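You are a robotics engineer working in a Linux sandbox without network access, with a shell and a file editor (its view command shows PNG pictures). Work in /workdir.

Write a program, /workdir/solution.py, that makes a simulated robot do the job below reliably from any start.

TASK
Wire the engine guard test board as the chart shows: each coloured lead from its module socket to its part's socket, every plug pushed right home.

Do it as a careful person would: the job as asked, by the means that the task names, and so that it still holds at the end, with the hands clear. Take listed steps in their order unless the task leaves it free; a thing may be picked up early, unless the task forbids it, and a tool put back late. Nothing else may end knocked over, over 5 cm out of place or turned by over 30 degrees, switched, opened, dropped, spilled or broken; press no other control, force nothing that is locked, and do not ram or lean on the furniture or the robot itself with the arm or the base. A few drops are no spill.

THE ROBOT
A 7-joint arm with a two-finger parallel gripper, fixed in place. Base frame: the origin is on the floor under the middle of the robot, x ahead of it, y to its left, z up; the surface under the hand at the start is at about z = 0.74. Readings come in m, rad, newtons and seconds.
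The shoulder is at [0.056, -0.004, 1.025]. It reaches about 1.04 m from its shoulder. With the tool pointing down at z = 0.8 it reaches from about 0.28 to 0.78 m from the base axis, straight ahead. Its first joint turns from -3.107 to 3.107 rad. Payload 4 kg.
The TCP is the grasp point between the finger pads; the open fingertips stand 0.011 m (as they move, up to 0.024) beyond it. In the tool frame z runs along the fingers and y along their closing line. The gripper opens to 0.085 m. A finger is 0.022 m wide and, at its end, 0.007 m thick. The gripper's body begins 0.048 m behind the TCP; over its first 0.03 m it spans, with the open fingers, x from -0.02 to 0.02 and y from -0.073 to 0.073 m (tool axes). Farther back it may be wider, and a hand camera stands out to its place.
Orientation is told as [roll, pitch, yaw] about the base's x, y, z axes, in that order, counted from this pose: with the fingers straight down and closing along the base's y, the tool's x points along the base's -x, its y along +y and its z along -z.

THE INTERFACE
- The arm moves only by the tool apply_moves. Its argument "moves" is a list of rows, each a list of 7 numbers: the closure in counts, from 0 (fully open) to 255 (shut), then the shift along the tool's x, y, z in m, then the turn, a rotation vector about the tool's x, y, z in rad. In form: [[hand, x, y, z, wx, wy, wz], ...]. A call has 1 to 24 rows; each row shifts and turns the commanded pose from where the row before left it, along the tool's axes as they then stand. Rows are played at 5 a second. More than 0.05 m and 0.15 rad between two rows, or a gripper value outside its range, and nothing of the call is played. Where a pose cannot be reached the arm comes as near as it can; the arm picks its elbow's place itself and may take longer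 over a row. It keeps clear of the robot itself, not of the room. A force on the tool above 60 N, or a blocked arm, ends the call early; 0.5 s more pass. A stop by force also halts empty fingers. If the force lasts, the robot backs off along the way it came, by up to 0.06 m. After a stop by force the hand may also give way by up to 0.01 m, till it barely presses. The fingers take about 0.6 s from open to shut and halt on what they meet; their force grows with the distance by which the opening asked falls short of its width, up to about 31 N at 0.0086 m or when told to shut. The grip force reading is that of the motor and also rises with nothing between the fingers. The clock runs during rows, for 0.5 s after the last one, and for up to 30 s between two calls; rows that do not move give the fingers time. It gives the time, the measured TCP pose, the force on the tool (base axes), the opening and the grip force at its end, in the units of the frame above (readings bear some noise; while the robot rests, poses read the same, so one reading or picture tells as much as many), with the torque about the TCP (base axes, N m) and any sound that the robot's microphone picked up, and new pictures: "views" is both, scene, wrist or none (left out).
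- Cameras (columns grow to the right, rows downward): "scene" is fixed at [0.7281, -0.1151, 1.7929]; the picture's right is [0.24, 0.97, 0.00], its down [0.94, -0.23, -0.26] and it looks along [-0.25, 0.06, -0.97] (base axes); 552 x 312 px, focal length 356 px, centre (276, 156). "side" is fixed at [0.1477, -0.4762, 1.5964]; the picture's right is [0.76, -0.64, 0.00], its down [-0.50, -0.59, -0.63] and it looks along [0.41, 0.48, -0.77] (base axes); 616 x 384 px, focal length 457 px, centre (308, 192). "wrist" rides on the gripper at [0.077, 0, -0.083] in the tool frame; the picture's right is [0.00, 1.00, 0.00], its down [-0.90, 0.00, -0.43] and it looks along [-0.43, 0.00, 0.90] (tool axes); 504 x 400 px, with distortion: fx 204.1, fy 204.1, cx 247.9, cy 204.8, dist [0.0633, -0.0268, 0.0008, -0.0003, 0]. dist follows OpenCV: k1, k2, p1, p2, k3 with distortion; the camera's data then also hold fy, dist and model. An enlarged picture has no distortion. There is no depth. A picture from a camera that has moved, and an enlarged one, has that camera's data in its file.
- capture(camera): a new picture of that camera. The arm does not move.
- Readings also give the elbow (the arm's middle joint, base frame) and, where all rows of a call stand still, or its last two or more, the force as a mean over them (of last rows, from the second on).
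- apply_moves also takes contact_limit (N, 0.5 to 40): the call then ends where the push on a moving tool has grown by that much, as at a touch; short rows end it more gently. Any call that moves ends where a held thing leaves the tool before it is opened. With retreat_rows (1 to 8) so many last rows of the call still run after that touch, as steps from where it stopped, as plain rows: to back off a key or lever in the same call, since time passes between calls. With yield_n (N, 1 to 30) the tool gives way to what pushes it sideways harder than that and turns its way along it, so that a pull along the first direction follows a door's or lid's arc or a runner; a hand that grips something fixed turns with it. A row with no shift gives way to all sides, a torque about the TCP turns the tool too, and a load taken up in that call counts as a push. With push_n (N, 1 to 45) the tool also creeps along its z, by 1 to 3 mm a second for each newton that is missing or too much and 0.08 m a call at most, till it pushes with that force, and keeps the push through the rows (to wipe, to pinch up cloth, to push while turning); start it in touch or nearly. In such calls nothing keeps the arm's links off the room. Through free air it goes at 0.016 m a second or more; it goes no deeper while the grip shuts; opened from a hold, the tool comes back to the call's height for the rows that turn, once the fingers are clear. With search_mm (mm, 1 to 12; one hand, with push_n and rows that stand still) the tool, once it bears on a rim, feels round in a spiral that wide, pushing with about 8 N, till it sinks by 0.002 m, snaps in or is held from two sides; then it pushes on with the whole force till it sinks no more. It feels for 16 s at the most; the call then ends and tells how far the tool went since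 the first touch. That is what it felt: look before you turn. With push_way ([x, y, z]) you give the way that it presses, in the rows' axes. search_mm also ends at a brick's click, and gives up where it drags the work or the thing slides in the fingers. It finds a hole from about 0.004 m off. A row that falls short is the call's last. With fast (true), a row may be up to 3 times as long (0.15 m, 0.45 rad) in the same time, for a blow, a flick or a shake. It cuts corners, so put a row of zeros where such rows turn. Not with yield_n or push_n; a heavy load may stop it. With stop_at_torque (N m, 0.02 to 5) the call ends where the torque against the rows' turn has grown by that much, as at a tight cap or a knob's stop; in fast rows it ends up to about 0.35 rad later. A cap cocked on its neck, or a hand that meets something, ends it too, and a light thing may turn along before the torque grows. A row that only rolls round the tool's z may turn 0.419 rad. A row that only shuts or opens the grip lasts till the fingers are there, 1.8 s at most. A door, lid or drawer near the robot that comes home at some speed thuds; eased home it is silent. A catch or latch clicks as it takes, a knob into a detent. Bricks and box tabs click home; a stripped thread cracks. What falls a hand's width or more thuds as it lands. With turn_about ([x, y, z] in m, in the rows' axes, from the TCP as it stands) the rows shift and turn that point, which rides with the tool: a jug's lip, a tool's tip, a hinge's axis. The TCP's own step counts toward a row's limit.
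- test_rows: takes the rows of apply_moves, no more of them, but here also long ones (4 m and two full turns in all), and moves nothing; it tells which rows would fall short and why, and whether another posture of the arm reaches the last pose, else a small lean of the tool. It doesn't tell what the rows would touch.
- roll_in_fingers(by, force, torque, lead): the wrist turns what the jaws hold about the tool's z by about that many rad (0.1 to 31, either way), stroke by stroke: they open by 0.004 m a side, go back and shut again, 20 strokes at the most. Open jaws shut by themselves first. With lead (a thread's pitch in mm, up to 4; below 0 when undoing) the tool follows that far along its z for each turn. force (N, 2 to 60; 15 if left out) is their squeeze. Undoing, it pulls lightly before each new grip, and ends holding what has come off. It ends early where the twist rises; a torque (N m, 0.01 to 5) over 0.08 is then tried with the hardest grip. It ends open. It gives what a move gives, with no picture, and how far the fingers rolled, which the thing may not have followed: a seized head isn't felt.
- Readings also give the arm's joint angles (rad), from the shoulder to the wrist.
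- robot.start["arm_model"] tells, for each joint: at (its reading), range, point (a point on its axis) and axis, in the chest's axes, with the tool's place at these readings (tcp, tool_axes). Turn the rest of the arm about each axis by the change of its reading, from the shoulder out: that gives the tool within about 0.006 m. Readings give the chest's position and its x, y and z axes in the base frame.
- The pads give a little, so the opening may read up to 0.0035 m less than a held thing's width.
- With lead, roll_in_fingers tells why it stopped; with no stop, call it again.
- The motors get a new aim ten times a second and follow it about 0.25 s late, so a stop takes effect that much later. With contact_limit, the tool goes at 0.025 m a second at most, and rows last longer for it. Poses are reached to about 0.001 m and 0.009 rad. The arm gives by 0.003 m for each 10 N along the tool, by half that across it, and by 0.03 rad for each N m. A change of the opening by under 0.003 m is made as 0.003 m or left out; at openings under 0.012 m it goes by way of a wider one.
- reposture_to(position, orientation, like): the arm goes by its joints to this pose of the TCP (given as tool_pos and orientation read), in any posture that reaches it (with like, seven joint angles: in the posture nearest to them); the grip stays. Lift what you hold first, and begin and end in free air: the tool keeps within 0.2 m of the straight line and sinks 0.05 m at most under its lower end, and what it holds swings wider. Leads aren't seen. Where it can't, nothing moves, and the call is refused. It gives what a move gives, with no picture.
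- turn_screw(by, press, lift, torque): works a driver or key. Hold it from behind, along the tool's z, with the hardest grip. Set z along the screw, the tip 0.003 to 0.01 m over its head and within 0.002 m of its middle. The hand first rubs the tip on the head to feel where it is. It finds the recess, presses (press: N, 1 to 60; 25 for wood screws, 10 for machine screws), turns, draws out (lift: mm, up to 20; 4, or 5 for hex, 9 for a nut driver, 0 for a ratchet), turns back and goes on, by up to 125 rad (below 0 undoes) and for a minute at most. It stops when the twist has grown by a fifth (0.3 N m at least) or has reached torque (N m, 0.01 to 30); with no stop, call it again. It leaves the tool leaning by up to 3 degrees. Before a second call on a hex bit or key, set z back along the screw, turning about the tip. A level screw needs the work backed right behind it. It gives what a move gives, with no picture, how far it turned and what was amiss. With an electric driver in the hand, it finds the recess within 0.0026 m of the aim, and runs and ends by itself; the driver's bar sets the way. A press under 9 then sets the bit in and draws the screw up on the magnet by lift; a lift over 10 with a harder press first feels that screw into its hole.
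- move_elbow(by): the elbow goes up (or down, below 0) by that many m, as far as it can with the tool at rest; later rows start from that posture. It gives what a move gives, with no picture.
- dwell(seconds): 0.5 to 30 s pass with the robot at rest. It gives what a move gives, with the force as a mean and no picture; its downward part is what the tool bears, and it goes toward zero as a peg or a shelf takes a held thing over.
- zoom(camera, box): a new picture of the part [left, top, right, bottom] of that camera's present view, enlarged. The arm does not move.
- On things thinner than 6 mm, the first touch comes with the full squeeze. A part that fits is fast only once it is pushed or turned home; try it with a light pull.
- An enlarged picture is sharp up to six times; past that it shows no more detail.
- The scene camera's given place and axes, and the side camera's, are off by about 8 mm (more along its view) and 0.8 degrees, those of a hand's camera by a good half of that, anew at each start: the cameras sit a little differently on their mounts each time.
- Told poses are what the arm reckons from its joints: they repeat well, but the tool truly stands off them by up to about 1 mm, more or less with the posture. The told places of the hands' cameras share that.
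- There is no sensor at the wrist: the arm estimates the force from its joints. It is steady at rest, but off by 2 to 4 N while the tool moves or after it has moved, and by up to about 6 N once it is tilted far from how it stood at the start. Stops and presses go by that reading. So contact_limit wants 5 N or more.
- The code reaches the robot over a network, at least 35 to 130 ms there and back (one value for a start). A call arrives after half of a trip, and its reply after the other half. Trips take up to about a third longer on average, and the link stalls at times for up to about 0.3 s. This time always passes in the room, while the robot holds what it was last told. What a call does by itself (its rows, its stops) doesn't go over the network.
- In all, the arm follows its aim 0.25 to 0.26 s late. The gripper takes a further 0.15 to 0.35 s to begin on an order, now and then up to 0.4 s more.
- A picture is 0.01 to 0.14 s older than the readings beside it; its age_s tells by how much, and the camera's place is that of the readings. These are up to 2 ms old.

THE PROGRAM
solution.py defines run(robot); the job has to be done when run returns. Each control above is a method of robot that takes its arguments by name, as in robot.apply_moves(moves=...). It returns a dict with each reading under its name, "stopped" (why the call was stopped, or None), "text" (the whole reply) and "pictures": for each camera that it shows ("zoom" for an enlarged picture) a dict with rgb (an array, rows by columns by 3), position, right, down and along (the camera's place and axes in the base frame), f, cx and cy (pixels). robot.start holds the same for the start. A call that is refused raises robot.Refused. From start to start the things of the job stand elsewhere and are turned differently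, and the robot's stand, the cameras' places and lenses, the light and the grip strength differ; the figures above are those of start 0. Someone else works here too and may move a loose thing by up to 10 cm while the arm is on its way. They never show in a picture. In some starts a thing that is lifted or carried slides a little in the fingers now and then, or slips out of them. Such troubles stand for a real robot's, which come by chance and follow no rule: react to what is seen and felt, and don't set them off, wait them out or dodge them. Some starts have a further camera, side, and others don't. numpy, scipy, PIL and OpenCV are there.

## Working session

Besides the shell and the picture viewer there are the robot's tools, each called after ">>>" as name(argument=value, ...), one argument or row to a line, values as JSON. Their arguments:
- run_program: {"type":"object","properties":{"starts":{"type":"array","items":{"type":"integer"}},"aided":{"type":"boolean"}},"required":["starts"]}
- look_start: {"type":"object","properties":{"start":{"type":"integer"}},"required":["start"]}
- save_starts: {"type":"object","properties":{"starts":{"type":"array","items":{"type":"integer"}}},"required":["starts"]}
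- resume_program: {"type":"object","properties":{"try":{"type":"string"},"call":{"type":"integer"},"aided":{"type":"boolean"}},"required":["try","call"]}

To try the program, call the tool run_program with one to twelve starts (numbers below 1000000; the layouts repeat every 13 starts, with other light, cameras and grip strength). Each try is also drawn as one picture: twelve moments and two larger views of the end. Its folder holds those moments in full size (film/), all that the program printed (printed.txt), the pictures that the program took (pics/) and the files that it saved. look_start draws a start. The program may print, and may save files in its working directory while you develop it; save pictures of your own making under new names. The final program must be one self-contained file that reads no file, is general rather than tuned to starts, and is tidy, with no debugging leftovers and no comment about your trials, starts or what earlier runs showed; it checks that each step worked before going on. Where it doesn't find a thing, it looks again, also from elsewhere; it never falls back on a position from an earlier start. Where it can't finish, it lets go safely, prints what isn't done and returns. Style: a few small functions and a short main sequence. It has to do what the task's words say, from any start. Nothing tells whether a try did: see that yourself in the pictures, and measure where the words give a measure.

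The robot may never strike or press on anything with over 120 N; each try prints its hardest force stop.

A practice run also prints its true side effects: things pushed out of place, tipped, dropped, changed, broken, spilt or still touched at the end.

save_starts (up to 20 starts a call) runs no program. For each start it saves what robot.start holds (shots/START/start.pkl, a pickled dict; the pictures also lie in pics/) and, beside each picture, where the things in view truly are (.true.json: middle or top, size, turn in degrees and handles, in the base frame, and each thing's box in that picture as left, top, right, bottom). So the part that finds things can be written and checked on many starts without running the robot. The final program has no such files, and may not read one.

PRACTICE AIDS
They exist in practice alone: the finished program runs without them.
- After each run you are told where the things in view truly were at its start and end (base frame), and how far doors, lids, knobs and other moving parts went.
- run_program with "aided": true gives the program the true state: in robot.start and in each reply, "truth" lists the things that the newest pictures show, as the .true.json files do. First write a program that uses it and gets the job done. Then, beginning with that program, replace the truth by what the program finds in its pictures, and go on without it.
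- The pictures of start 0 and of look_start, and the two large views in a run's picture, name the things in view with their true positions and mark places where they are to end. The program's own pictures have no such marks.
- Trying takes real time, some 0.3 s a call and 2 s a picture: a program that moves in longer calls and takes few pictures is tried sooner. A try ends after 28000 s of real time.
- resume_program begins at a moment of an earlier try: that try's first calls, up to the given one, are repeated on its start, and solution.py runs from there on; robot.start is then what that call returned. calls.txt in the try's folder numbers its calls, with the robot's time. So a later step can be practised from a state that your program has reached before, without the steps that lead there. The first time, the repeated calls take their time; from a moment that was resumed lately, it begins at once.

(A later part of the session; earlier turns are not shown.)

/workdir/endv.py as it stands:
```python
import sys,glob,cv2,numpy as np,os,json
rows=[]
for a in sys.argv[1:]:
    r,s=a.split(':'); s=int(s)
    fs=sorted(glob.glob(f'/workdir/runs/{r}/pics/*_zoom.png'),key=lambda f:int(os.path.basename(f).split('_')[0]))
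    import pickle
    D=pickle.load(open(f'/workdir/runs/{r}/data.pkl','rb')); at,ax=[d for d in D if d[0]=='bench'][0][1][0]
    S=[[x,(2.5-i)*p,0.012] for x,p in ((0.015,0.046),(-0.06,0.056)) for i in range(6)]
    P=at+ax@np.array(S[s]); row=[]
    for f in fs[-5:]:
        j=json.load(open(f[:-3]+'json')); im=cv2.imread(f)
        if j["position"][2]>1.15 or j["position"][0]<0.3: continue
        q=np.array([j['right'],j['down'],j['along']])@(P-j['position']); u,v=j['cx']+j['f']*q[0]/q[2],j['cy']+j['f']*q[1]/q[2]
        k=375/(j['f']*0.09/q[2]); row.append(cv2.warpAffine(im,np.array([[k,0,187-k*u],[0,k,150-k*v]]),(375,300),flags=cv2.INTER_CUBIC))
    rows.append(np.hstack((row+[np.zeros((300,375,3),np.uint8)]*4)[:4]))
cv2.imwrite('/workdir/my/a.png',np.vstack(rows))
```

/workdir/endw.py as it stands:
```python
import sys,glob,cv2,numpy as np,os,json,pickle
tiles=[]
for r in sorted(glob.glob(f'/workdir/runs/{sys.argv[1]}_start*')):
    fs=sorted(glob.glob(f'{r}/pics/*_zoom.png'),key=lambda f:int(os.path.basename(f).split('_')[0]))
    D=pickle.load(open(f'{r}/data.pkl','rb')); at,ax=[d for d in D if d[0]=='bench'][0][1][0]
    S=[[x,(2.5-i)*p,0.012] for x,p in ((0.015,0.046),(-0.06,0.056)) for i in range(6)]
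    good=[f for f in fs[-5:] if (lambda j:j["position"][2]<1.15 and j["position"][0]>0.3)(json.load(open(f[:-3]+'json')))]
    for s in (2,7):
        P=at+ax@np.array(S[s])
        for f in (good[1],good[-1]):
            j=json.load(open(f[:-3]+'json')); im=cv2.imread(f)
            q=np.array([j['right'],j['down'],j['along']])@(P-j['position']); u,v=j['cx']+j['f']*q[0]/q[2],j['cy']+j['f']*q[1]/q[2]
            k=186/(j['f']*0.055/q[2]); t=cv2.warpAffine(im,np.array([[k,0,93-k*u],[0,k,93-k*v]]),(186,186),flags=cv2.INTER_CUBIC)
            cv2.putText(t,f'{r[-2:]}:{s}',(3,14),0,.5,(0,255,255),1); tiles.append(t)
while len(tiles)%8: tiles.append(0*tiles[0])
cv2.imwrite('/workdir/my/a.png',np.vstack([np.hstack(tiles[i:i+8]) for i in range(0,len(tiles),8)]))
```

>>> run_program(
  starts=[71,72,73,74,75,76,77,78,79,80,81,83],
)

```text
start 71: the program ran to its end; ended at 2414 s after 1365 calls; force stops 0; side effects: none; picture: runs/031_start71/film.png
truly, at the start (base frame, m): green test lead middle [0.398, -0.063, 0.748]; green test plug middle [0.331, -0.011, 0.746], turned -94.0 degrees; green test plug middle [0.404, 0.026, 0.747], turned -74.0 degrees; black test lead middle [0.61, 0.206, 0.752]; black test plug middle [0.589, 0.127, 0.77], turned 90.0 degrees; black test plug middle [0.631, 0.127, 0.77], turned 90.0 degrees; blue test lead middle [0.694, 0.206, 0.752]; blue test plug middle [0.673, 0.127, 0.77], turned 90.0 degrees; blue test plug middle [0.715, 0.127, 0.77], turned 90.0 degrees; yellow test lead middle [0.538, -0.379, 0.759]; yellow test plug middle [0.441, -0.358, 0.747], turned 17.0 degrees; yellow test plug middle [0.552, -0.307, 0.747], turned -102.0 degrees; red test lead middle [0.628, -0.372, 0.762]; red test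 plug middle [0.589, -0.347, 0.77], turned -90.0 degrees; red test plug middle [0.627, -0.311, 0.746], turned 81.0 degrees; white test lead middle [0.678, -0.368, 0.76]
truly, at the end (base frame, m): green test lead middle [0.518, -0.062, 0.788]; green test plug middle [0.545, -0.08, 0.775], turned 157.0 degrees; green test plug middle [0.62, -0.041, 0.775], turned -180.0 degrees; black test lead middle [0.537, -0.288, 0.782]; black test plug middle [0.62, -0.225, 0.775], turned 179.0 degrees; black test plug middle [0.545, -0.252, 0.775], turned -158.0 degrees; blue test lead middle [0.516, -0.151, 0.788]; blue test plug middle [0.545, -0.14, 0.775], turned -156.0 degrees; blue test plug middle [0.62, -0.179, 0.775], turned 178.0 degrees; yellow test lead middle [0.52, 0.04, 0.78]; yellow test plug middle [0.62, 0.005, 0.775], turned 179.0 degrees; yellow test plug middle [0.545, 0.032, 0.775], turned 157.0 degrees; red test lead middle [0.548, -0.158, 0.784]; red test plug middle [0.545, -0.196, 0.775], turned -159.0 degrees; red test plug middle [0.62, -0.133, 0.775], turned -180.0 degrees; white test lead middle [0.538, -0.015, 0.782]
plugged 12 clock 2413.9

start 72: the program ran to its end; ended at 3823 s after 2191 calls; force stops 0; side effects: none; picture: runs/031_start72/film.png
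truly, at the start (base frame, m): green test lead middle [0.473, 0.246, 0.749]; green test plug middle [0.445, 0.189, 0.748], turned 174.0 degrees; green test plug middle [0.547, 0.177, 0.77], turned 90.0 degrees; black test lead middle [0.61, 0.256, 0.752]; black test plug middle [0.589, 0.177, 0.77], turned 90.0 degrees; black test plug middle [0.631, 0.177, 0.77], turned 90.0 degrees; blue test lead middle [0.71, 0.205, 0.755]; blue test plug middle [0.679, 0.135, 0.75], turned -124.0 degrees; blue test plug middle [0.775, 0.222, 0.746], turned 42.0 degrees; yellow test lead middle [0.543, -0.329, 0.758]; yellow test plug middle [0.505, -0.297, 0.77], turned -93.0 degrees; yellow test plug middle [0.535, -0.258, 0.749], turned 130.0 degrees; red test lead middle [0.611, -0.376, 0.752]; red test plug middle [0.589, -0.297, 0.77], turned -87.0 degrees; red test plug middle [0.631, -0.297, 0.77], turned -90.0 degrees; white test lead middle [0.714, -0.374, 0.75]
truly, at the end (base frame, m): green test lead middle [0.528, 0.024, 0.797]; green test plug middle [0.62, 0.009, 0.775], turned -179.0 degrees; green test plug middle [0.545, -0.03, 0.775], turned 158.0 degrees; black test lead middle [0.51, -0.174, 0.785]; black test plug middle [0.545, -0.202, 0.775], turned -159.0 degrees; black test plug middle [0.62, -0.175, 0.776], turned 180.0 degrees; blue test lead middle [0.558, -0.149, 0.779]; blue test plug middle [0.62, -0.13, 0.775], turned -170.0 degrees; blue test plug middle [0.546, -0.09, 0.775], turned -154.0 degrees; yellow test lead middle [0.597, 0.077, 0.808]; yellow test plug middle [0.553, 0.084, 0.775], turned 51.0 degrees; yellow test plug middle [0.62, 0.055, 0.775], turned 180.0 degrees; red test lead middle [0.524, -0.131, 0.793]; red test plug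 middle [0.545, -0.146, 0.775], turned -158.0 degrees; red test plug middle [0.62, -0.083, 0.775], turned -178.0 degrees; white test lead middle [0.535, 0.032, 0.782]
plugged 12 clock 3823.4

start 73: the program ran to its end; ended at 3143 s after 1767 calls; force stops 0; side effects: none; picture: runs/031_start73/film.png
truly, at the start (base frame, m): green test lead middle [0.517, 0.25, 0.749]; green test plug middle [0.445, 0.205, 0.746], turned -23.0 degrees; green test plug middle [0.547, 0.177, 0.77], turned 90.0 degrees; black test lead middle [0.61, 0.256, 0.751]; black test plug middle [0.589, 0.177, 0.77], turned 90.0 degrees; black test plug middle [0.631, 0.177, 0.77], turned 90.0 degrees; blue test lead middle [0.67, 0.203, 0.762]; blue test plug middle [0.7, 0.139, 0.746], turned 74.0 degrees; blue test plug middle [0.755, 0.241, 0.747], turned -165.0 degrees; yellow test lead middle [0.447, -0.303, 0.749]; yellow test plug middle [0.408, -0.251, 0.746], turned 108.0 degrees; yellow test plug middle [0.547, -0.297, 0.77], turned -90.0 degrees; red test lead middle [0.61, -0.376, 0.752]; red test plug middle [0.589, -0.297, 0.77], turned -90.0 degrees; red test plug middle [0.631, -0.297, 0.77], turned -90.0 degrees; white test lead middle [0.706, -0.307, 0.761]
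truly, at the end (base frame, m): green test lead middle [0.536, 0.028, 0.777]; green test plug middle [0.62, 0.009, 0.775], turned -180.0 degrees; green test plug middle [0.545, -0.03, 0.775], turned 157.0 degrees; black test lead middle [0.533, -0.235, 0.782]; black test plug middle [0.62, -0.175, 0.775], turned 179.0 degrees; black test plug middle [0.545, -0.202, 0.775], turned -158.0 degrees; blue test lead middle [0.526, -0.089, 0.786]; blue test plug middle [0.545, -0.088, 0.775], turned -173.0 degrees; blue test plug middle [0.62, -0.129, 0.775], turned 180.0 degrees; yellow test lead middle [0.592, 0.073, 0.784]; yellow test plug middle [0.628, 0.059, 0.775], turned 50.0 degrees; yellow test plug middle [0.545, 0.082, 0.775], turned 165.0 degrees; red test lead middle [0.511, -0.097, 0.781]; red test plug middle [0.62, -0.083, 0.775], turned -179.0 degrees; red test plug middle [0.546, -0.146, 0.775], turned -156.0 degrees; white test lead middle [0.533, 0.001, 0.781]
plugged 12 clock 3143.0

start 74: the program ran to its end; ended at 2312 s after 1344 calls; force stops 0; side effects: none; picture: runs/031_start74/film.png
truly, at the start (base frame, m): green test lead middle [0.477, 0.113, 0.777]; green test plug middle [0.426, 0.105, 0.746], turned -83.0 degrees; green test plug middle [0.549, 0.134, 0.746], turned 108.0 degrees; black test lead middle [0.597, 0.217, 0.761]; black test plug middle [0.608, 0.142, 0.747], turned 64.0 degrees; black test plug middle [0.631, 0.177, 0.77], turned 90.0 degrees; blue test lead middle [0.735, 0.155, 0.774]; blue test plug middle [0.669, 0.139, 0.752], turned 79.0 degrees; blue test plug middle [0.748, 0.254, 0.747], turned -85.0 degrees; yellow test lead middle [0.425, -0.216, 0.744]; yellow test plug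 middle [0.373, -0.232, 0.746], turned -136.0 degrees; yellow test plug middle [0.408, -0.157, 0.748], turned 75.0 degrees; red test lead middle [0.61, -0.376, 0.752]; red test plug middle [0.589, -0.297, 0.77], turned -90.0 degrees; red test plug middle [0.631, -0.297, 0.77], turned -90.0 degrees; white test lead middle [0.73, -0.324, 0.766]
truly, at the end (base frame, m): green test lead middle [0.57, -0.041, 0.79]; green test plug middle [0.62, 0.008, 0.775], turned -161.0 degrees; green test plug middle [0.545, -0.03, 0.775], turned 158.0 degrees; black test lead middle [0.539, -0.239, 0.776]; black test plug middle [0.62, -0.173, 0.775], turned 162.0 degrees; black test plug middle [0.545, -0.202, 0.775], turned -156.0 degrees; blue test lead middle [0.573, -0.144, 0.786]; blue test plug middle [0.62, -0.129, 0.775], turned -180.0 degrees; blue test plug middle [0.545, -0.088, 0.775], turned -177.0 degrees; yellow test lead middle [0.603, 0.08, 0.819]; yellow test plug middle [0.62, 0.055, 0.775], turned -179.0 degrees; yellow test plug middle [0.546, 0.082, 0.775], turned 155.0 degrees; red test lead middle [0.523, -0.127, 0.792]; red test plug middle [0.545, -0.146, 0.775], turned -158.0 degrees; red test plug middle [0.62, -0.083, 0.775], turned -179.0 degrees; white test lead middle [0.571, 0.011, 0.784]
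plugged 12 clock 2312.1

start 75: the program ran to its end; ended at 2152 s after 1254 calls; force stops 0; side effects: none; picture: runs/031_start75/film.png
truly, at the start (base frame, m): green test lead middle [0.587, 0.197, 0.749]; green test plug middle [0.553, 0.114, 0.747], turned 109.0 degrees; green test plug middle [0.647, 0.127, 0.77], turned 90.0 degrees; black test lead middle [0.745, 0.157, 0.762]; black test plug middle [0.689, 0.127, 0.77], turned 90.0 degrees; black test plug middle [0.743, 0.088, 0.747], turned -95.0 degrees; blue test lead middle [0.857, 0.183, 0.748]; blue test plug middle [0.773, 0.127, 0.77], turned 89.0 degrees; blue test plug middle [0.891, 0.141, 0.746], turned -38.0 degrees; yellow test lead middle [0.575, -0.416, 0.747]; yellow test plug middle [0.547, -0.382, 0.746], turned 142.0 degrees; yellow test plug middle [0.647, -0.347, 0.77], turned -90.0 degrees; red test lead middle [0.71, -0.426, 0.752]; red test plug middle [0.689, -0.347, 0.77], turned -90.0 degrees; red test plug middle [0.731, -0.347, 0.77], turned -90.0 degrees; white test lead middle [0.827, -0.414, 0.755]
truly, at the end (base frame, m): green test lead middle [0.629, -0.018, 0.781]; green test plug middle [0.72, -0.041, 0.775], turned 180.0 degrees; green test plug middle [0.646, -0.08, 0.775], turned 152.0 degrees; black test lead middle [0.621, -0.254, 0.773]; black test plug middle [0.645, -0.252, 0.775], turned -155.0 degrees; black test plug middle [0.72, -0.223, 0.775], turned 160.0 degrees; blue test lead middle [0.62, -0.136, 0.791]; blue test plug middle [0.645, -0.14, 0.775], turned -154.0 degrees; blue test plug middle [0.72, -0.177, 0.775], turned 162.0 degrees; yellow test lead middle [0.643, 0.078, 0.775]; yellow test plug middle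 [0.72, 0.006, 0.775], turned 164.0 degrees; yellow test plug middle [0.645, 0.032, 0.775], turned 157.0 degrees; red test lead middle [0.636, -0.162, 0.792]; red test plug middle [0.72, -0.133, 0.775], turned 175.0 degrees; red test plug middle [0.645, -0.196, 0.775], turned -158.0 degrees; white test lead middle [0.639, -0.013, 0.781]
plugged 12 clock 2151.6

start 76: the program ran to its end; ended at 2348 s after 1373 calls; force stops 0; side effects: none; picture: runs/031_start76/film.png
truly, at the start (base frame, m): green test lead middle [0.441, 0.118, 0.756]; green test plug middle [0.381, 0.117, 0.747], turned 77.0 degrees; green test plug middle [0.402, 0.014, 0.747], turned 44.0 degrees; black test lead middle [0.644, 0.201, 0.763]; black test plug middle [0.589, 0.177, 0.77], turned 90.0 degrees; black test plug middle [0.641, 0.145, 0.747], turned -90.0 degrees; blue test lead middle [0.67, 0.278, 0.749]; blue test plug middle [0.673, 0.178, 0.77], turned 90.0 degrees; blue test plug middle [0.755, 0.257, 0.747], turned 124.0 degrees; yellow test lead middle [0.526, -0.376, 0.752]; yellow test plug middle [0.505, -0.297, 0.77], turned -90.0 degrees; yellow test plug middle [0.547, -0.297, 0.77], turned -90.0 degrees; red test lead middle [0.61, -0.376, 0.751]; red test plug middle [0.589, -0.297, 0.77], turned -90.0 degrees; red test plug middle [0.631, -0.297, 0.77], turned -91.0 degrees; white test lead middle [0.644, -0.295, 0.768]
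truly, at the end (base frame, m): green test lead middle [0.557, 0.011, 0.799]; green test plug middle [0.62, 0.009, 0.775], turned 180.0 degrees; green test plug middle [0.545, -0.03, 0.775], turned 156.0 degrees; black test lead middle [0.515, -0.184, 0.779]; black test plug middle [0.545, -0.202, 0.775], turned -159.0 degrees; black test plug middle [0.62, -0.175, 0.775], turned -180.0 degrees; blue test lead middle [0.555, -0.139, 0.775]; blue test plug middle [0.545, -0.09, 0.775], turned -156.0 degrees; blue test plug middle [0.62, -0.129, 0.775], turned -180.0 degrees; yellow test lead middle [0.539, 0.118, 0.786]; yellow test plug middle [0.62, 0.055, 0.775], turned -180.0 degrees; yellow test plug middle [0.545, 0.082, 0.775], turned 155.0 degrees; red test lead middle [0.522, -0.139, 0.789]; red test plug middle [0.545, -0.146, 0.775], turned -158.0 degrees; red test plug middle [0.62, -0.084, 0.775], turned -167.0 degrees; white test lead middle [0.57, 0.001, 0.808]
plugged 12 clock 2348.2

start 77: the program ran to its end; ended at 2519 s after 1437 calls; force stops 0; side effects: none; picture: runs/031_start77/film.png
truly, at the start (base frame, m): green test lead middle [0.38, 0.16, 0.746]; green test plug middle [0.368, 0.083, 0.747], turned 136.0 degrees; green test plug middle [0.437, 0.092, 0.747], turned 74.0 degrees; black test lead middle [0.61, 0.206, 0.752]; black test plug middle [0.589, 0.127, 0.77], turned 90.0 degrees; black test plug middle [0.631, 0.127, 0.77], turned 90.0 degrees; blue test lead middle [0.669, 0.188, 0.759]; blue test plug middle [0.665, 0.107, 0.77], turned 24.0 degrees; blue test plug middle [0.757, 0.205, 0.747], turned -180.0 degrees; yellow test lead middle [0.468, -0.295, 0.757]; yellow test plug middle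 [0.412, -0.247, 0.747], turned -50.0 degrees; yellow test plug middle [0.46, -0.206, 0.746], turned -64.0 degrees; red test lead middle [0.588, -0.391, 0.754]; red test plug middle [0.561, -0.303, 0.748], turned -79.0 degrees; red test plug middle [0.631, -0.347, 0.77], turned -90.0 degrees; white test lead middle [0.694, -0.425, 0.752]
truly, at the end (base frame, m): green test lead middle [0.522, -0.02, 0.788]; green test plug middle [0.545, -0.08, 0.775], turned 159.0 degrees; green test plug middle [0.62, -0.041, 0.775], turned -179.0 degrees; black test lead middle [0.526, -0.282, 0.78]; black test plug middle [0.62, -0.225, 0.775], turned -179.0 degrees; black test plug middle [0.546, -0.252, 0.775], turned -155.0 degrees; blue test lead middle [0.531, -0.199, 0.791]; blue test plug middle [0.546, -0.14, 0.775], turned -156.0 degrees; blue test plug middle [0.62, -0.179, 0.775], turned -178.0 degrees; yellow test lead middle [0.545, 0.045, 0.783]; yellow test plug middle [0.545, 0.032, 0.775], turned 159.0 degrees; yellow test plug middle [0.62, 0.005, 0.775], turned -178.0 degrees; red test lead middle [0.517, -0.16, 0.787]; red test plug middle [0.62, -0.133, 0.775], turned 178.0 degrees; red test plug middle [0.545, -0.196, 0.775], turned -158.0 degrees; white test lead middle [0.542, -0.008, 0.784]
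plugged 12 clock 2519.1

start 78: the program ran to its end; ended at 2347 s after 1363 calls; force stops 0; side effects: none; picture: runs/031_start78/film.png
truly, at the start (base frame, m): green test lead middle [0.416, 0.11, 0.745]; green test plug middle [0.324, 0.171, 0.747], turned 17.0 degrees; green test plug middle [0.407, 0.061, 0.746], turned -127.0 degrees; black test lead middle [0.643, 0.21, 0.761]; black test plug middle [0.589, 0.177, 0.77], turned 90.0 degrees; black test plug middle [0.632, 0.145, 0.748], turned -84.0 degrees; blue test lead middle [0.694, 0.256, 0.752]; blue test plug middle [0.673, 0.177, 0.77], turned 90.0 degrees; blue test plug middle [0.715, 0.177, 0.77], turned 90.0 degrees; yellow test lead middle [0.526, -0.376, 0.752]; yellow test plug middle [0.505, -0.297, 0.77], turned -90.0 degrees; yellow test plug middle [0.547, -0.297, 0.77], turned -90.0 degrees; red test lead middle [0.597, -0.317, 0.765]; red test plug middle [0.589, -0.268, 0.769], turned 74.0 degrees; red test plug middle [0.631, -0.297, 0.77], turned -90.0 degrees; white test lead middle [0.714, -0.365, 0.751]
truly, at the end (base frame, m): green test lead middle [0.52, 0.032, 0.786]; green test plug middle [0.545, -0.031, 0.775], turned 163.0 degrees; green test plug middle [0.62, 0.009, 0.775], turned 176.0 degrees; black test lead middle [0.555, -0.221, 0.788]; black test plug middle [0.545, -0.202, 0.775], turned -156.0 degrees; black test plug middle [0.62, -0.175, 0.775], turned -179.0 degrees; blue test lead middle [0.516, -0.145, 0.786]; blue test plug middle [0.62, -0.129, 0.775], turned -180.0 degrees; blue test plug middle [0.545, -0.09, 0.775], turned -156.0 degrees; yellow test lead middle [0.517, 0.058, 0.781]; yellow test plug middle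 [0.545, 0.082, 0.775], turned 155.0 degrees; yellow test plug middle [0.62, 0.055, 0.775], turned 180.0 degrees; red test lead middle [0.53, -0.141, 0.787]; red test plug middle [0.62, -0.083, 0.775], turned -180.0 degrees; red test plug middle [0.545, -0.146, 0.775], turned -156.0 degrees; white test lead middle [0.565, 0.044, 0.782]
plugged 12 clock 2347.2

start 79: the program ran to its end; ended at 3877 s after 2287 calls; force stops 0; side effects: none; picture: runs/031_start79/film.png
truly, at the start (base frame, m): green test lead middle [0.427, 0.249, 0.751]; green test plug middle [0.371, 0.213, 0.746], turned -48.0 degrees; green test plug middle [0.436, 0.191, 0.747], turned 98.0 degrees; black test lead middle [0.59, 0.282, 0.786]; black test plug middle [0.579, 0.232, 0.746], turned 90.0 degrees; black test plug middle [0.645, 0.233, 0.747], turned 87.0 degrees; blue test lead middle [0.714, 0.366, 0.749]; blue test plug middle [0.673, 0.277, 0.77], turned 90.0 degrees; blue test plug middle [0.756, 0.309, 0.747], turned 46.0 degrees; yellow test lead middle [0.486, -0.25, 0.748]; yellow test plug middle [0.422, -0.157, 0.747], turned -59.0 degrees; yellow test plug middle [0.547, -0.197, 0.77], turned -90.0 degrees; red test lead middle [0.632, -0.242, 0.762]; red test plug middle [0.589, -0.197, 0.77], turned -90.0 degrees; red test plug middle [0.645, -0.161, 0.747], turned -119.0 degrees; white test lead middle [0.694, -0.275, 0.752]
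truly, at the end (base frame, m): green test lead middle [0.513, 0.111, 0.78]; green test plug middle [0.545, 0.067, 0.775], turned -165.0 degrees; green test plug middle [0.62, 0.109, 0.775], turned 178.0 degrees; black test lead middle [0.551, -0.11, 0.797]; black test plug middle [0.62, -0.077, 0.775], turned -154.0 degrees; black test plug middle [0.545, -0.102, 0.775], turned -157.0 degrees; blue test lead middle [0.556, -0.048, 0.777]; blue test plug middle [0.546, 0.01, 0.775], turned -152.0 degrees; blue test plug middle [0.62, -0.029, 0.775], turned 179.0 degrees; yellow test lead middle [0.519, 0.189, 0.799]; yellow test plug middle [0.62, 0.155, 0.775], turned -175.0 degrees; yellow test plug middle [0.545, 0.182, 0.775], turned 156.0 degrees; red test lead middle [0.533, -0.059, 0.78]; red test plug middle [0.545, -0.046, 0.775], turned -157.0 degrees; red test plug middle [0.62, 0.017, 0.775], turned -180.0 degrees; white test lead middle [0.556, 0.132, 0.779]
plugged 12 clock 3876.6

start 80: the program ran to its end; ended at 2463 s after 1445 calls; force stops 0; side effects: none; picture: runs/031_start80/film.png
truly, at the start (base frame, m): green test lead middle [0.537, 0.253, 0.751]; green test plug middle [0.487, 0.187, 0.746], turned -35.0 degrees; green test plug middle [0.597, 0.227, 0.77], turned 90.0 degrees; black test lead middle [0.693, 0.255, 0.758]; black test plug middle [0.639, 0.227, 0.77], turned 90.0 degrees; black test plug middle [0.67, 0.189, 0.748], turned -75.0 degrees; blue test lead middle [0.702, 0.266, 0.759]; blue test plug middle [0.709, 0.184, 0.752], turned 93.0 degrees; blue test plug middle [0.765, 0.227, 0.77], turned 90.0 degrees; yellow test lead middle [0.514, -0.285, 0.752]; yellow test plug middle [0.433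, -0.301, 0.747], turned -34.0 degrees; yellow test plug middle [0.491, -0.194, 0.746], turned -106.0 degrees; red test lead middle [0.66, -0.326, 0.752]; red test plug middle [0.639, -0.247, 0.77], turned -90.0 degrees; red test plug middle [0.681, -0.247, 0.77], turned -90.0 degrees; white test lead middle [0.771, -0.306, 0.754]
truly, at the end (base frame, m): green test lead middle [0.568, 0.063, 0.783]; green test plug middle [0.67, 0.059, 0.775], turned -177.0 degrees; green test plug middle [0.595, 0.02, 0.775], turned 154.0 degrees; black test lead middle [0.607, -0.193, 0.781]; black test plug middle [0.595, -0.152, 0.775], turned -158.0 degrees; black test plug middle [0.67, -0.123, 0.775], turned 162.0 degrees; blue test lead middle [0.599, -0.082, 0.802]; blue test plug middle [0.67, -0.079, 0.775], turned -178.0 degrees; blue test plug middle [0.595, -0.04, 0.775], turned -158.0 degrees; yellow test lead middle [0.561, 0.118, 0.779]; yellow test plug middle [0.595, 0.131, 0.775], turned 173.0 degrees; yellow test plug middle [0.67, 0.107, 0.775], turned 161.0 degrees; red test lead middle [0.576, -0.094, 0.793]; red test plug middle [0.595, -0.096, 0.775], turned -158.0 degrees; red test plug middle [0.67, -0.033, 0.775], turned 179.0 degrees; white test lead middle [0.587, 0.087, 0.78]
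plugged 12 clock 2462.8

start 81: the program ran to its end; ended at 2947 s after 1746 calls; force stops 0; side effects: none; picture: runs/031_start81/film.png
truly, at the start (base frame, m): green test lead middle [0.541, 0.238, 0.749]; green test plug middle [0.466, 0.188, 0.746], turned 17.0 degrees; green test plug middle [0.535, 0.159, 0.77], turned 57.0 degrees; black test lead middle [0.611, 0.197, 0.766]; black test plug middle [0.597, 0.142, 0.747], turned -94.0 degrees; black test plug middle [0.63, 0.14, 0.75], turned 105.0 degrees; blue test lead middle [0.696, 0.137, 0.787]; blue test plug middle [0.71, 0.138, 0.746], turned -71.0 degrees; blue test plug middle [0.759, 0.126, 0.746], turned 146.0 degrees; yellow test lead middle [0.524, -0.389, 0.748]; yellow test plug middle [0.451, -0.334, 0.747], turned -73.0 degrees; yellow test plug middle [0.547, -0.297, 0.77], turned -91.0 degrees; red test lead middle [0.574, -0.327, 0.761]; red test plug middle [0.564, -0.264, 0.746], turned 107.0 degrees; red test plug middle [0.631, -0.297, 0.77], turned -90.0 degrees; white test lead middle [0.687, -0.391, 0.748]
truly, at the end (base frame, m): green test lead middle [0.528, 0.029, 0.778]; green test plug middle [0.62, 0.009, 0.775], turned -179.0 degrees; green test plug middle [0.545, -0.03, 0.775], turned 156.0 degrees; black test lead middle [0.568, -0.212, 0.781]; black test plug middle [0.62, -0.175, 0.775], turned -178.0 degrees; black test plug middle [0.546, -0.202, 0.775], turned -151.0 degrees; blue test lead middle [0.537, -0.151, 0.797]; blue test plug middle [0.622, -0.125, 0.775], turned 126.0 degrees; blue test plug middle [0.545, -0.09, 0.775], turned -159.0 degrees; yellow test lead middle [0.531, 0.114, 0.789]; yellow test plug middle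 [0.62, 0.055, 0.775], turned 178.0 degrees; yellow test plug middle [0.545, 0.083, 0.775], turned 152.0 degrees; red test lead middle [0.523, -0.113, 0.78]; red test plug middle [0.62, -0.083, 0.775], turned 178.0 degrees; red test plug middle [0.545, -0.146, 0.775], turned -157.0 degrees; white test lead middle [0.55, 0.035, 0.78]
plugged 12 clock 2946.5

start 83: the program ran to its end; ended at 3586 s after 2162 calls; force stops 0; side effects: none; picture: runs/031_start83/film.png
truly, at the start (base frame, m): green test lead middle [0.575, 0.192, 0.754]; green test plug middle [0.534, 0.147, 0.746], turned -104.0 degrees; green test plug middle [0.647, 0.177, 0.77], turned 90.0 degrees; black test lead middle [0.71, 0.256, 0.752]; black test plug middle [0.689, 0.177, 0.77], turned 90.0 degrees; black test plug middle [0.731, 0.177, 0.77], turned 90.0 degrees; blue test lead middle [0.836, 0.183, 0.756]; blue test plug middle [0.79, 0.144, 0.747], turned -86.0 degrees; blue test plug middle [0.842, 0.223, 0.746], turned 123.0 degrees; yellow test lead middle [0.665, -0.307, 0.761]; yellow test plug middle [0.574, -0.307, 0.747], turned -9.0 degrees; yellow test plug middle [0.671, -0.261, 0.746], turned 78.0 degrees; red test lead middle [0.71, -0.376, 0.752]; red test plug middle [0.689, -0.297, 0.77], turned -90.0 degrees; red test plug middle [0.731, -0.297, 0.77], turned -90.0 degrees; white test lead middle [0.853, -0.367, 0.749]
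truly, at the end (base frame, m): green test lead middle [0.631, 0.024, 0.776]; green test plug middle [0.72, 0.011, 0.775], turned 164.0 degrees; green test plug middle [0.645, -0.03, 0.775], turned 158.0 degrees; black test lead middle [0.633, -0.237, 0.782]; black test plug middle [0.72, -0.175, 0.775], turned -179.0 degrees; black test plug middle [0.645, -0.202, 0.775], turned -157.0 degrees; blue test lead middle [0.636, -0.077, 0.779]; blue test plug middle [0.72, -0.129, 0.775], turned 180.0 degrees; blue test plug middle [0.645, -0.09, 0.775], turned -155.0 degrees; yellow test lead middle [0.661, 0.074, 0.804]; yellow test plug middle [0.652, 0.085, 0.775], turned 66.0 degrees; yellow test plug middle [0.72, 0.057, 0.775], turned 161.0 degrees; red test lead middle [0.637, -0.118, 0.795]; red test plug middle [0.72, -0.083, 0.775], turned 179.0 degrees; red test plug middle [0.645, -0.146, 0.775], turned -157.0 degrees; white test lead middle [0.639, 0.035, 0.78]
plugged 12 clock 3586.4
```

```bash
cd /workdir; cp -r src /tmp/src031; export OMP_NUM_THREADS=1; python summ.py 031; grep -E -B4 "press 5 " runs/031_start72/log.txt | cut -c1-220; echo; grep -h "push_in False" runs/031_*/log.txt | cut -c1-260; grep -h "push_in True" runs/031_*/log.txt | wc -l; grep -h "snap.*w 0.0$" runs/031_*/log.txt | wc -l; python - <<'E'
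import glob,re
m=0
for f in glob.glob('runs/031_*/log.txt'):
    for a in re.findall(r'-?[\d.]+/(-?\d+)/\d+',open(f).read()): m=max(m,int(a))
print('max force',m)
E
python endv.py 031_start72:5; cp my/a.png my/b.png; python endw.py 031
```

```text
031_start71 21 8gre:L 8gre:I+ 6yel:L 6yel:I+ 11bla:L 11bla:I+ 10red:I+ 9blu:L 9blu:I+ 7whi:L 7whi:I+ 2whi:L 2whi:I+ 4blu:I+ 3red:L 3red:I+ 5bla:L 5bla:I+ 0yel:I+ 1gre:I+ INSPECT++++++++++++
031_start72 35 8gre:I+ 6yel:xI+ 11bla:L 11bla:I+ 10red:L 10red:I+ 7whi:I+ 9blu:C 9blu:I+ 4blu:I+ 2whi:L 2whi:I+ 3red:L 3red:I+ 5bla:L 5bla:I+ 0yel:I[press] 0yel:I[POP][press] INSPECT++++++++++ 0yel:L[POP] INSPECT++++++++++ 0yel:I[press] 0yel:I[POP][press] INSPECT++++++++++ 0yel:L 0yel:I[press] 0yel:I[press] 1gre:I+ 0yel:L[carry] 0yel:I[press] 0yel:I[POP][press] INSPECT+++++++++++ 0yel:L 0yel:I+ INSPECT++++++++++++
031_start73 29 6yel:I+ 8gre:I+ 11bla:L 11bla:I+ 10red:L 10red:I+ 9blu:L 9blu:L 9blu:L 9blu:Ip4+ 7whi:L 7whi:I+ 2whi:L 2whi:L 2whi:L 2whi:L 2whi:I[slip][take] 2whi:I+ 4blu:I+ 3red:I+ 5bla:L 5bla:I+ 1gre:L 1gre:I+ 0yel:L 0yel:L 0yel:I[press] 0yel:I+ INSPECT++++++++++++
031_start74 20 8gre:L 8gre:xI+ 6yel:L 6yel:I+ 7whi:I+ 11bla:I+ 10red:L 10red:xI+ 9blu:I+ 4blu:I+ 3red:L 3red:I+ 5bla:L 5bla:L[take] 5bla:I+ 2whi:I+ 0yel:I+ 1gre:L 1gre:I+ INSPECT++++++++++++
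031_start75 19 8gre:I+ 6yel:I+ 11bla:I+ 10red:L[reach] 10red:I+ 9blu:I+ 7whi:I+ 2whi:L 2whi:I+ 4blu:L 4blu:L 4blu:I+ 3red:I+ 5bla:I+ 0yel:I[reach][reach][reach][take] 0yel:L 0yel:I+ 1gre:I+ INSPECT++++++++++++
031_start76 20 8gre:L 8gre:I+ 6yel:xL 6yel:I+ 10red:L 10red:Ip2+ 11bla:Ip2+ 7whi:xI+ 9blu:I+ 4blu:I+ 2whi:Ip4+ 5bla:L 5bla:L 5bla:L 5bla:I+ 3red:I+ 0yel:L 0yel:I+ 1gre:I+ INSPECT++++++++++++
031_start77 24 8gre:I+ 6yel:I+ 11bla:L 11bla:I+ 10red:I+ 9blu:I+ 7whi:L 7whi:I+ 2whi:L[take] 2whi:L[take] 2whi:L[take] 2whi:C 2whi:L 2whi:I+ 4blu:I+ 3red:I+ 5bla:L 5bla:L 5bla:L 5bla:I+ 0yel:I+ 1gre:L 1gre:I+ INSPECT++++++++++++
031_start78 22 8gre:I+ 6yel:xL 6yel:I+ 10red:I+ 11bla:I+ 9blu:L 9blu:I+ 7whi:I+ 2whi:L 2whi:I+ 4blu:L 4blu:Ip2+ 5bla:L 5bla:L 5bla:L 5bla:I+ 3red:L 3red:I+ 0yel:I+ 1gre:L 1gre:I+ INSPECT++++++++++++
031_start79 35 8gre:L 8gre:Ip4+ 6yel:I+ 11bla:C 11bla:L 11bla:I+ 10red:I+ 9blu:I+ 7whi:L 7whi:I+ 2whi:Ip4[press] 2whi:xxxxx0 7whi:I[POP][carry] INSPECT+++++ 7whi:I+ 2whi:I+ 4blu:L 4blu:L 4blu:L 4blu:L 4blu:L 4blu:L 4blu:L[take] 4blu:I[take] 3red:I+ 5bla:L 5bla:I[pin] 5bla:Ip3+ 0yel:L 0yel:I+ 1gre:I+ 4blu:L[slip][take] 4blu:L 4blu:I+ INSPECT++++++++++++
031_start80 23 8gre:I+ 6yel:L 6yel:L 6yel:I+ 11bla:I+ 10red:L 10red:I+ 9blu:I+ 7whi:I+ 2whi:L 2whi:I+ 4blu:I+ 3red:I+ 5bla:L 5bla:L 5bla:I+ 0yel:L 0yel:I+ 1gre:L 1gre:L 1gre:L 1gre:I+ INSPECT++++++++++++
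031_start81 27 8gre:I+ 6yel:I+ 11bla:C 11bla:I+ 10red:I+ 7whi:I+ 9blu:C 9blu:I+ 4blu:L 4blu:L 4blu:I[pin] 4blu:L 4blu:I[pin] 4blu:Ip5+ 2whi:I+ 3red:L 3red:L 3red:L 3red:I+ 5bla:L 5bla:I+ 0yel:L 0yel:L 0yel:L 0yel:I+ 1gre:I+ INSPECT++++++++++++
031_start83 36 8gre:I+ 6yel:L 6yel:I+ 11bla:L 11bla:I+ 10red:L 10red:I+ 7whi:I+ 9blu:C 9blu:L 9blu:I+ 4blu:L 4blu:L 4blu:L 4blu:Ip2+ 2whi:I+ 3red:I+ 5bla:L 5bla:L 5bla:I+ 0yel:I[press] 0yel:I[POP][press] INSPECT++++++++++ 0yel:L[POP] INSPECT++++++++++ 0yel:I[press] 0yel:I[POP][press] INSPECT++++++++++ 0yel:L[POP] INSPECT++++++++++ 0yel:L 0yel:I+ 1gre:L 1gre:L 1gre:I+ INSPECT++++++++++++
[1848]   carry True 0.0137 11,-132,97
[1861]   start_pin True 25/3/1 14/4/1 13/6/1 12/8/1 8/6/2 6/6/2 6/10/4 5/12/3 5/2/1
[1867]    !  ['heard: snap'] F [-2.1, 0.8, 23.1] w 0.0137
[1870]   push_in True room7.5 4.9/11/3 4.5/14/3 4.0/17/4 1.7/17/1 1.3/21/3 0.6/23/2 0.6/2/1
[1894]   press 5 True 19.3/4/1 1.5/14/4 1.4/19/4 1.4/22/5 1.0/25/4 0.3/27/3 20.3/2/1 0.4/10/1
--
[2118] == inspect
[2128]   press 2 True 19.6/3/0 -0.1/8/2
[2137]   press 3 True 20.1/3/1 -0.4/8/2
[2146]   press 4 True 20.2/4/1 -0.6/8/2
[2156]   press 5 True 20.0/3/0 -0.0/8/2
--
[2281] == inspect
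[2293]   press 2 True 20.1/3/1 -0.3/8/1
[2302]   press 3 True 20.4/4/1 -0.3/8/1
[2311]   press 4 True 19.7/2/1 -0.4/8/2
[2321]   press 5 True 20.2/3/0 0.3/9/2
--
[2603] == inspect
[2613]   press 2 True 19.8/4/3 -0.3/8/3
[2622]   press 3 True 20.2/4/2 -0.2/8/3
[2632]   press 4 True 19.9/3/1 -0.4/8/3
[2641]   press 5 True 19.7/4/2 0.1/12/3
--
[3415]   press 1 True 19.8/4/1 -0.5/9/2
[3424]   press 2 True 20.3/3/1 -0.3/8/2
[3434]   press 3 True 19.6/3/1 -0.3/7/2
[3443]   press 4 True 20.1/3/2 -0.3/9/1
[3452]   press 5 True 20.1/2/1 0.1/9/2
--
[3698]   press 1 True 19.9/2/0 -0.4/8/2
[3708]   press 2 True 20.2/3/1 -0.1/9/2
[3717]   press 3 True 20.3/3/2 -0.3/8/3
[3726]   press 4 True 20.0/4/0 -0.3/10/2
[3736]   press 5 True 20.2/4/1 0.4/8/2

[1988]   push_in False room10.2 5.2/12/2 4.8/15/3 4.1/18/2 3.6/22/3 1.3/21/2 1.2/25/4 -0.5/28/2 -0.4/3/1
[2097]   push_in False room13.4 5.7/13/2 5.1/16/4 4.2/19/4 2.9/19/2 2.9/23/3 2.0/26/4 1.2/28/4 -0.3/30/4 -0.1/6/2
[2582]   push_in False room13.4 5.1/14/4 4.5/15/3 4.3/19/4 4.0/22/5 3.7/24/4 3.3/28/5 2.0/29/3 0.9/31/2 0.9/34/5 0.8/39/5 0.7/41/5 0.5/46/6 0.4/49/4 0.3/52/7 0.3/52/5 0.2/51/4 0.7/5/1
[2852]   push_in False room2.1 5.5/13/2 4.8/16/2 4.5/18/2 3.4/21/2 2.2/23/2 2.0/26/2 0.4/28/2 -0.9/29/1 -0.7/5/1
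[2967]   push_in False room13.4 5.5/13/4 5.0/15/6 4.6/17/5 3.9/20/5 2.1/22/4 1.8/26/6 1.4/29/5 -0.1/30/4 0.1/4/1
[3382]   push_in False room13.4 5.4/13/3 5.1/16/3 4.8/19/3 4.4/23/4 4.0/26/4 3.7/29/6 3.3/33/5 2.5/35/5 1.8/38/6 1.0/39/4 0.8/42/6 0.6/47/6 0.5/49/5 0.4/53/6 0.3/52/5 0.2/52/4 1.0/6/2
[2864]   push_in False room5.5 5.1/10/2 4.8/13/1 4.5/16/2 3.7/20/3 3.3/23/2 1.4/24/3 1.2/27/2 0.4/29/4 -0.8/33/5 -0.9/1/1
[1527]   push_in False room7.2 12.4/10/2 12.3/13/2 12.3/17/2 12.2/20/2 12.0/24/2 11.0/26/3 9.9/27/2 9.3/30/3 8.0/33/5 7.9/35/2 7.8/40/5 7.7/43/4 7.7/46/4 7.5/51/7 7.5/51/5 7.4/51/5 7.4/0/2
[1773]   push_in False room3.2 11.2/13/7 11.1/16/8 11.2/19/6 11.1/22/7 11.0/25/8 10.9/30/10 10.8/33/6 10.6/37/8 9.9/40/9 9.4/41/6 9.0/44/9 8.6/47/9 -3.5/42/8 -3.5/4/2
[2301]   push_in False room13.4 5.6/8/2 5.0/8/1 4.3/12/2 2.9/13/2 2.9/16/3 2.7/19/3 2.5/21/2 2.2/25/3 1.9/27/4 1.7/28/3 -0.1/32/4 0.4/1/2
[2665]   push_in False room6.2 4.1/10/2 3.4/12/1 3.0/14/1 1.2/15/3 1.1/19/4 1.0/21/6 0.7/24/4 0.5/26/3 0.2/28/5 -0.2/30/3 0.6/1/2
[2773]   push_in False room13.4 4.6/9/2 4.1/13/4 4.0/14/3 2.2/16/2 2.2/19/2 1.9/22/4 1.7/22/2 1.5/26/4 1.0/28/4 -0.1/29/1 0.6/2/0
147
6
max force 53
```

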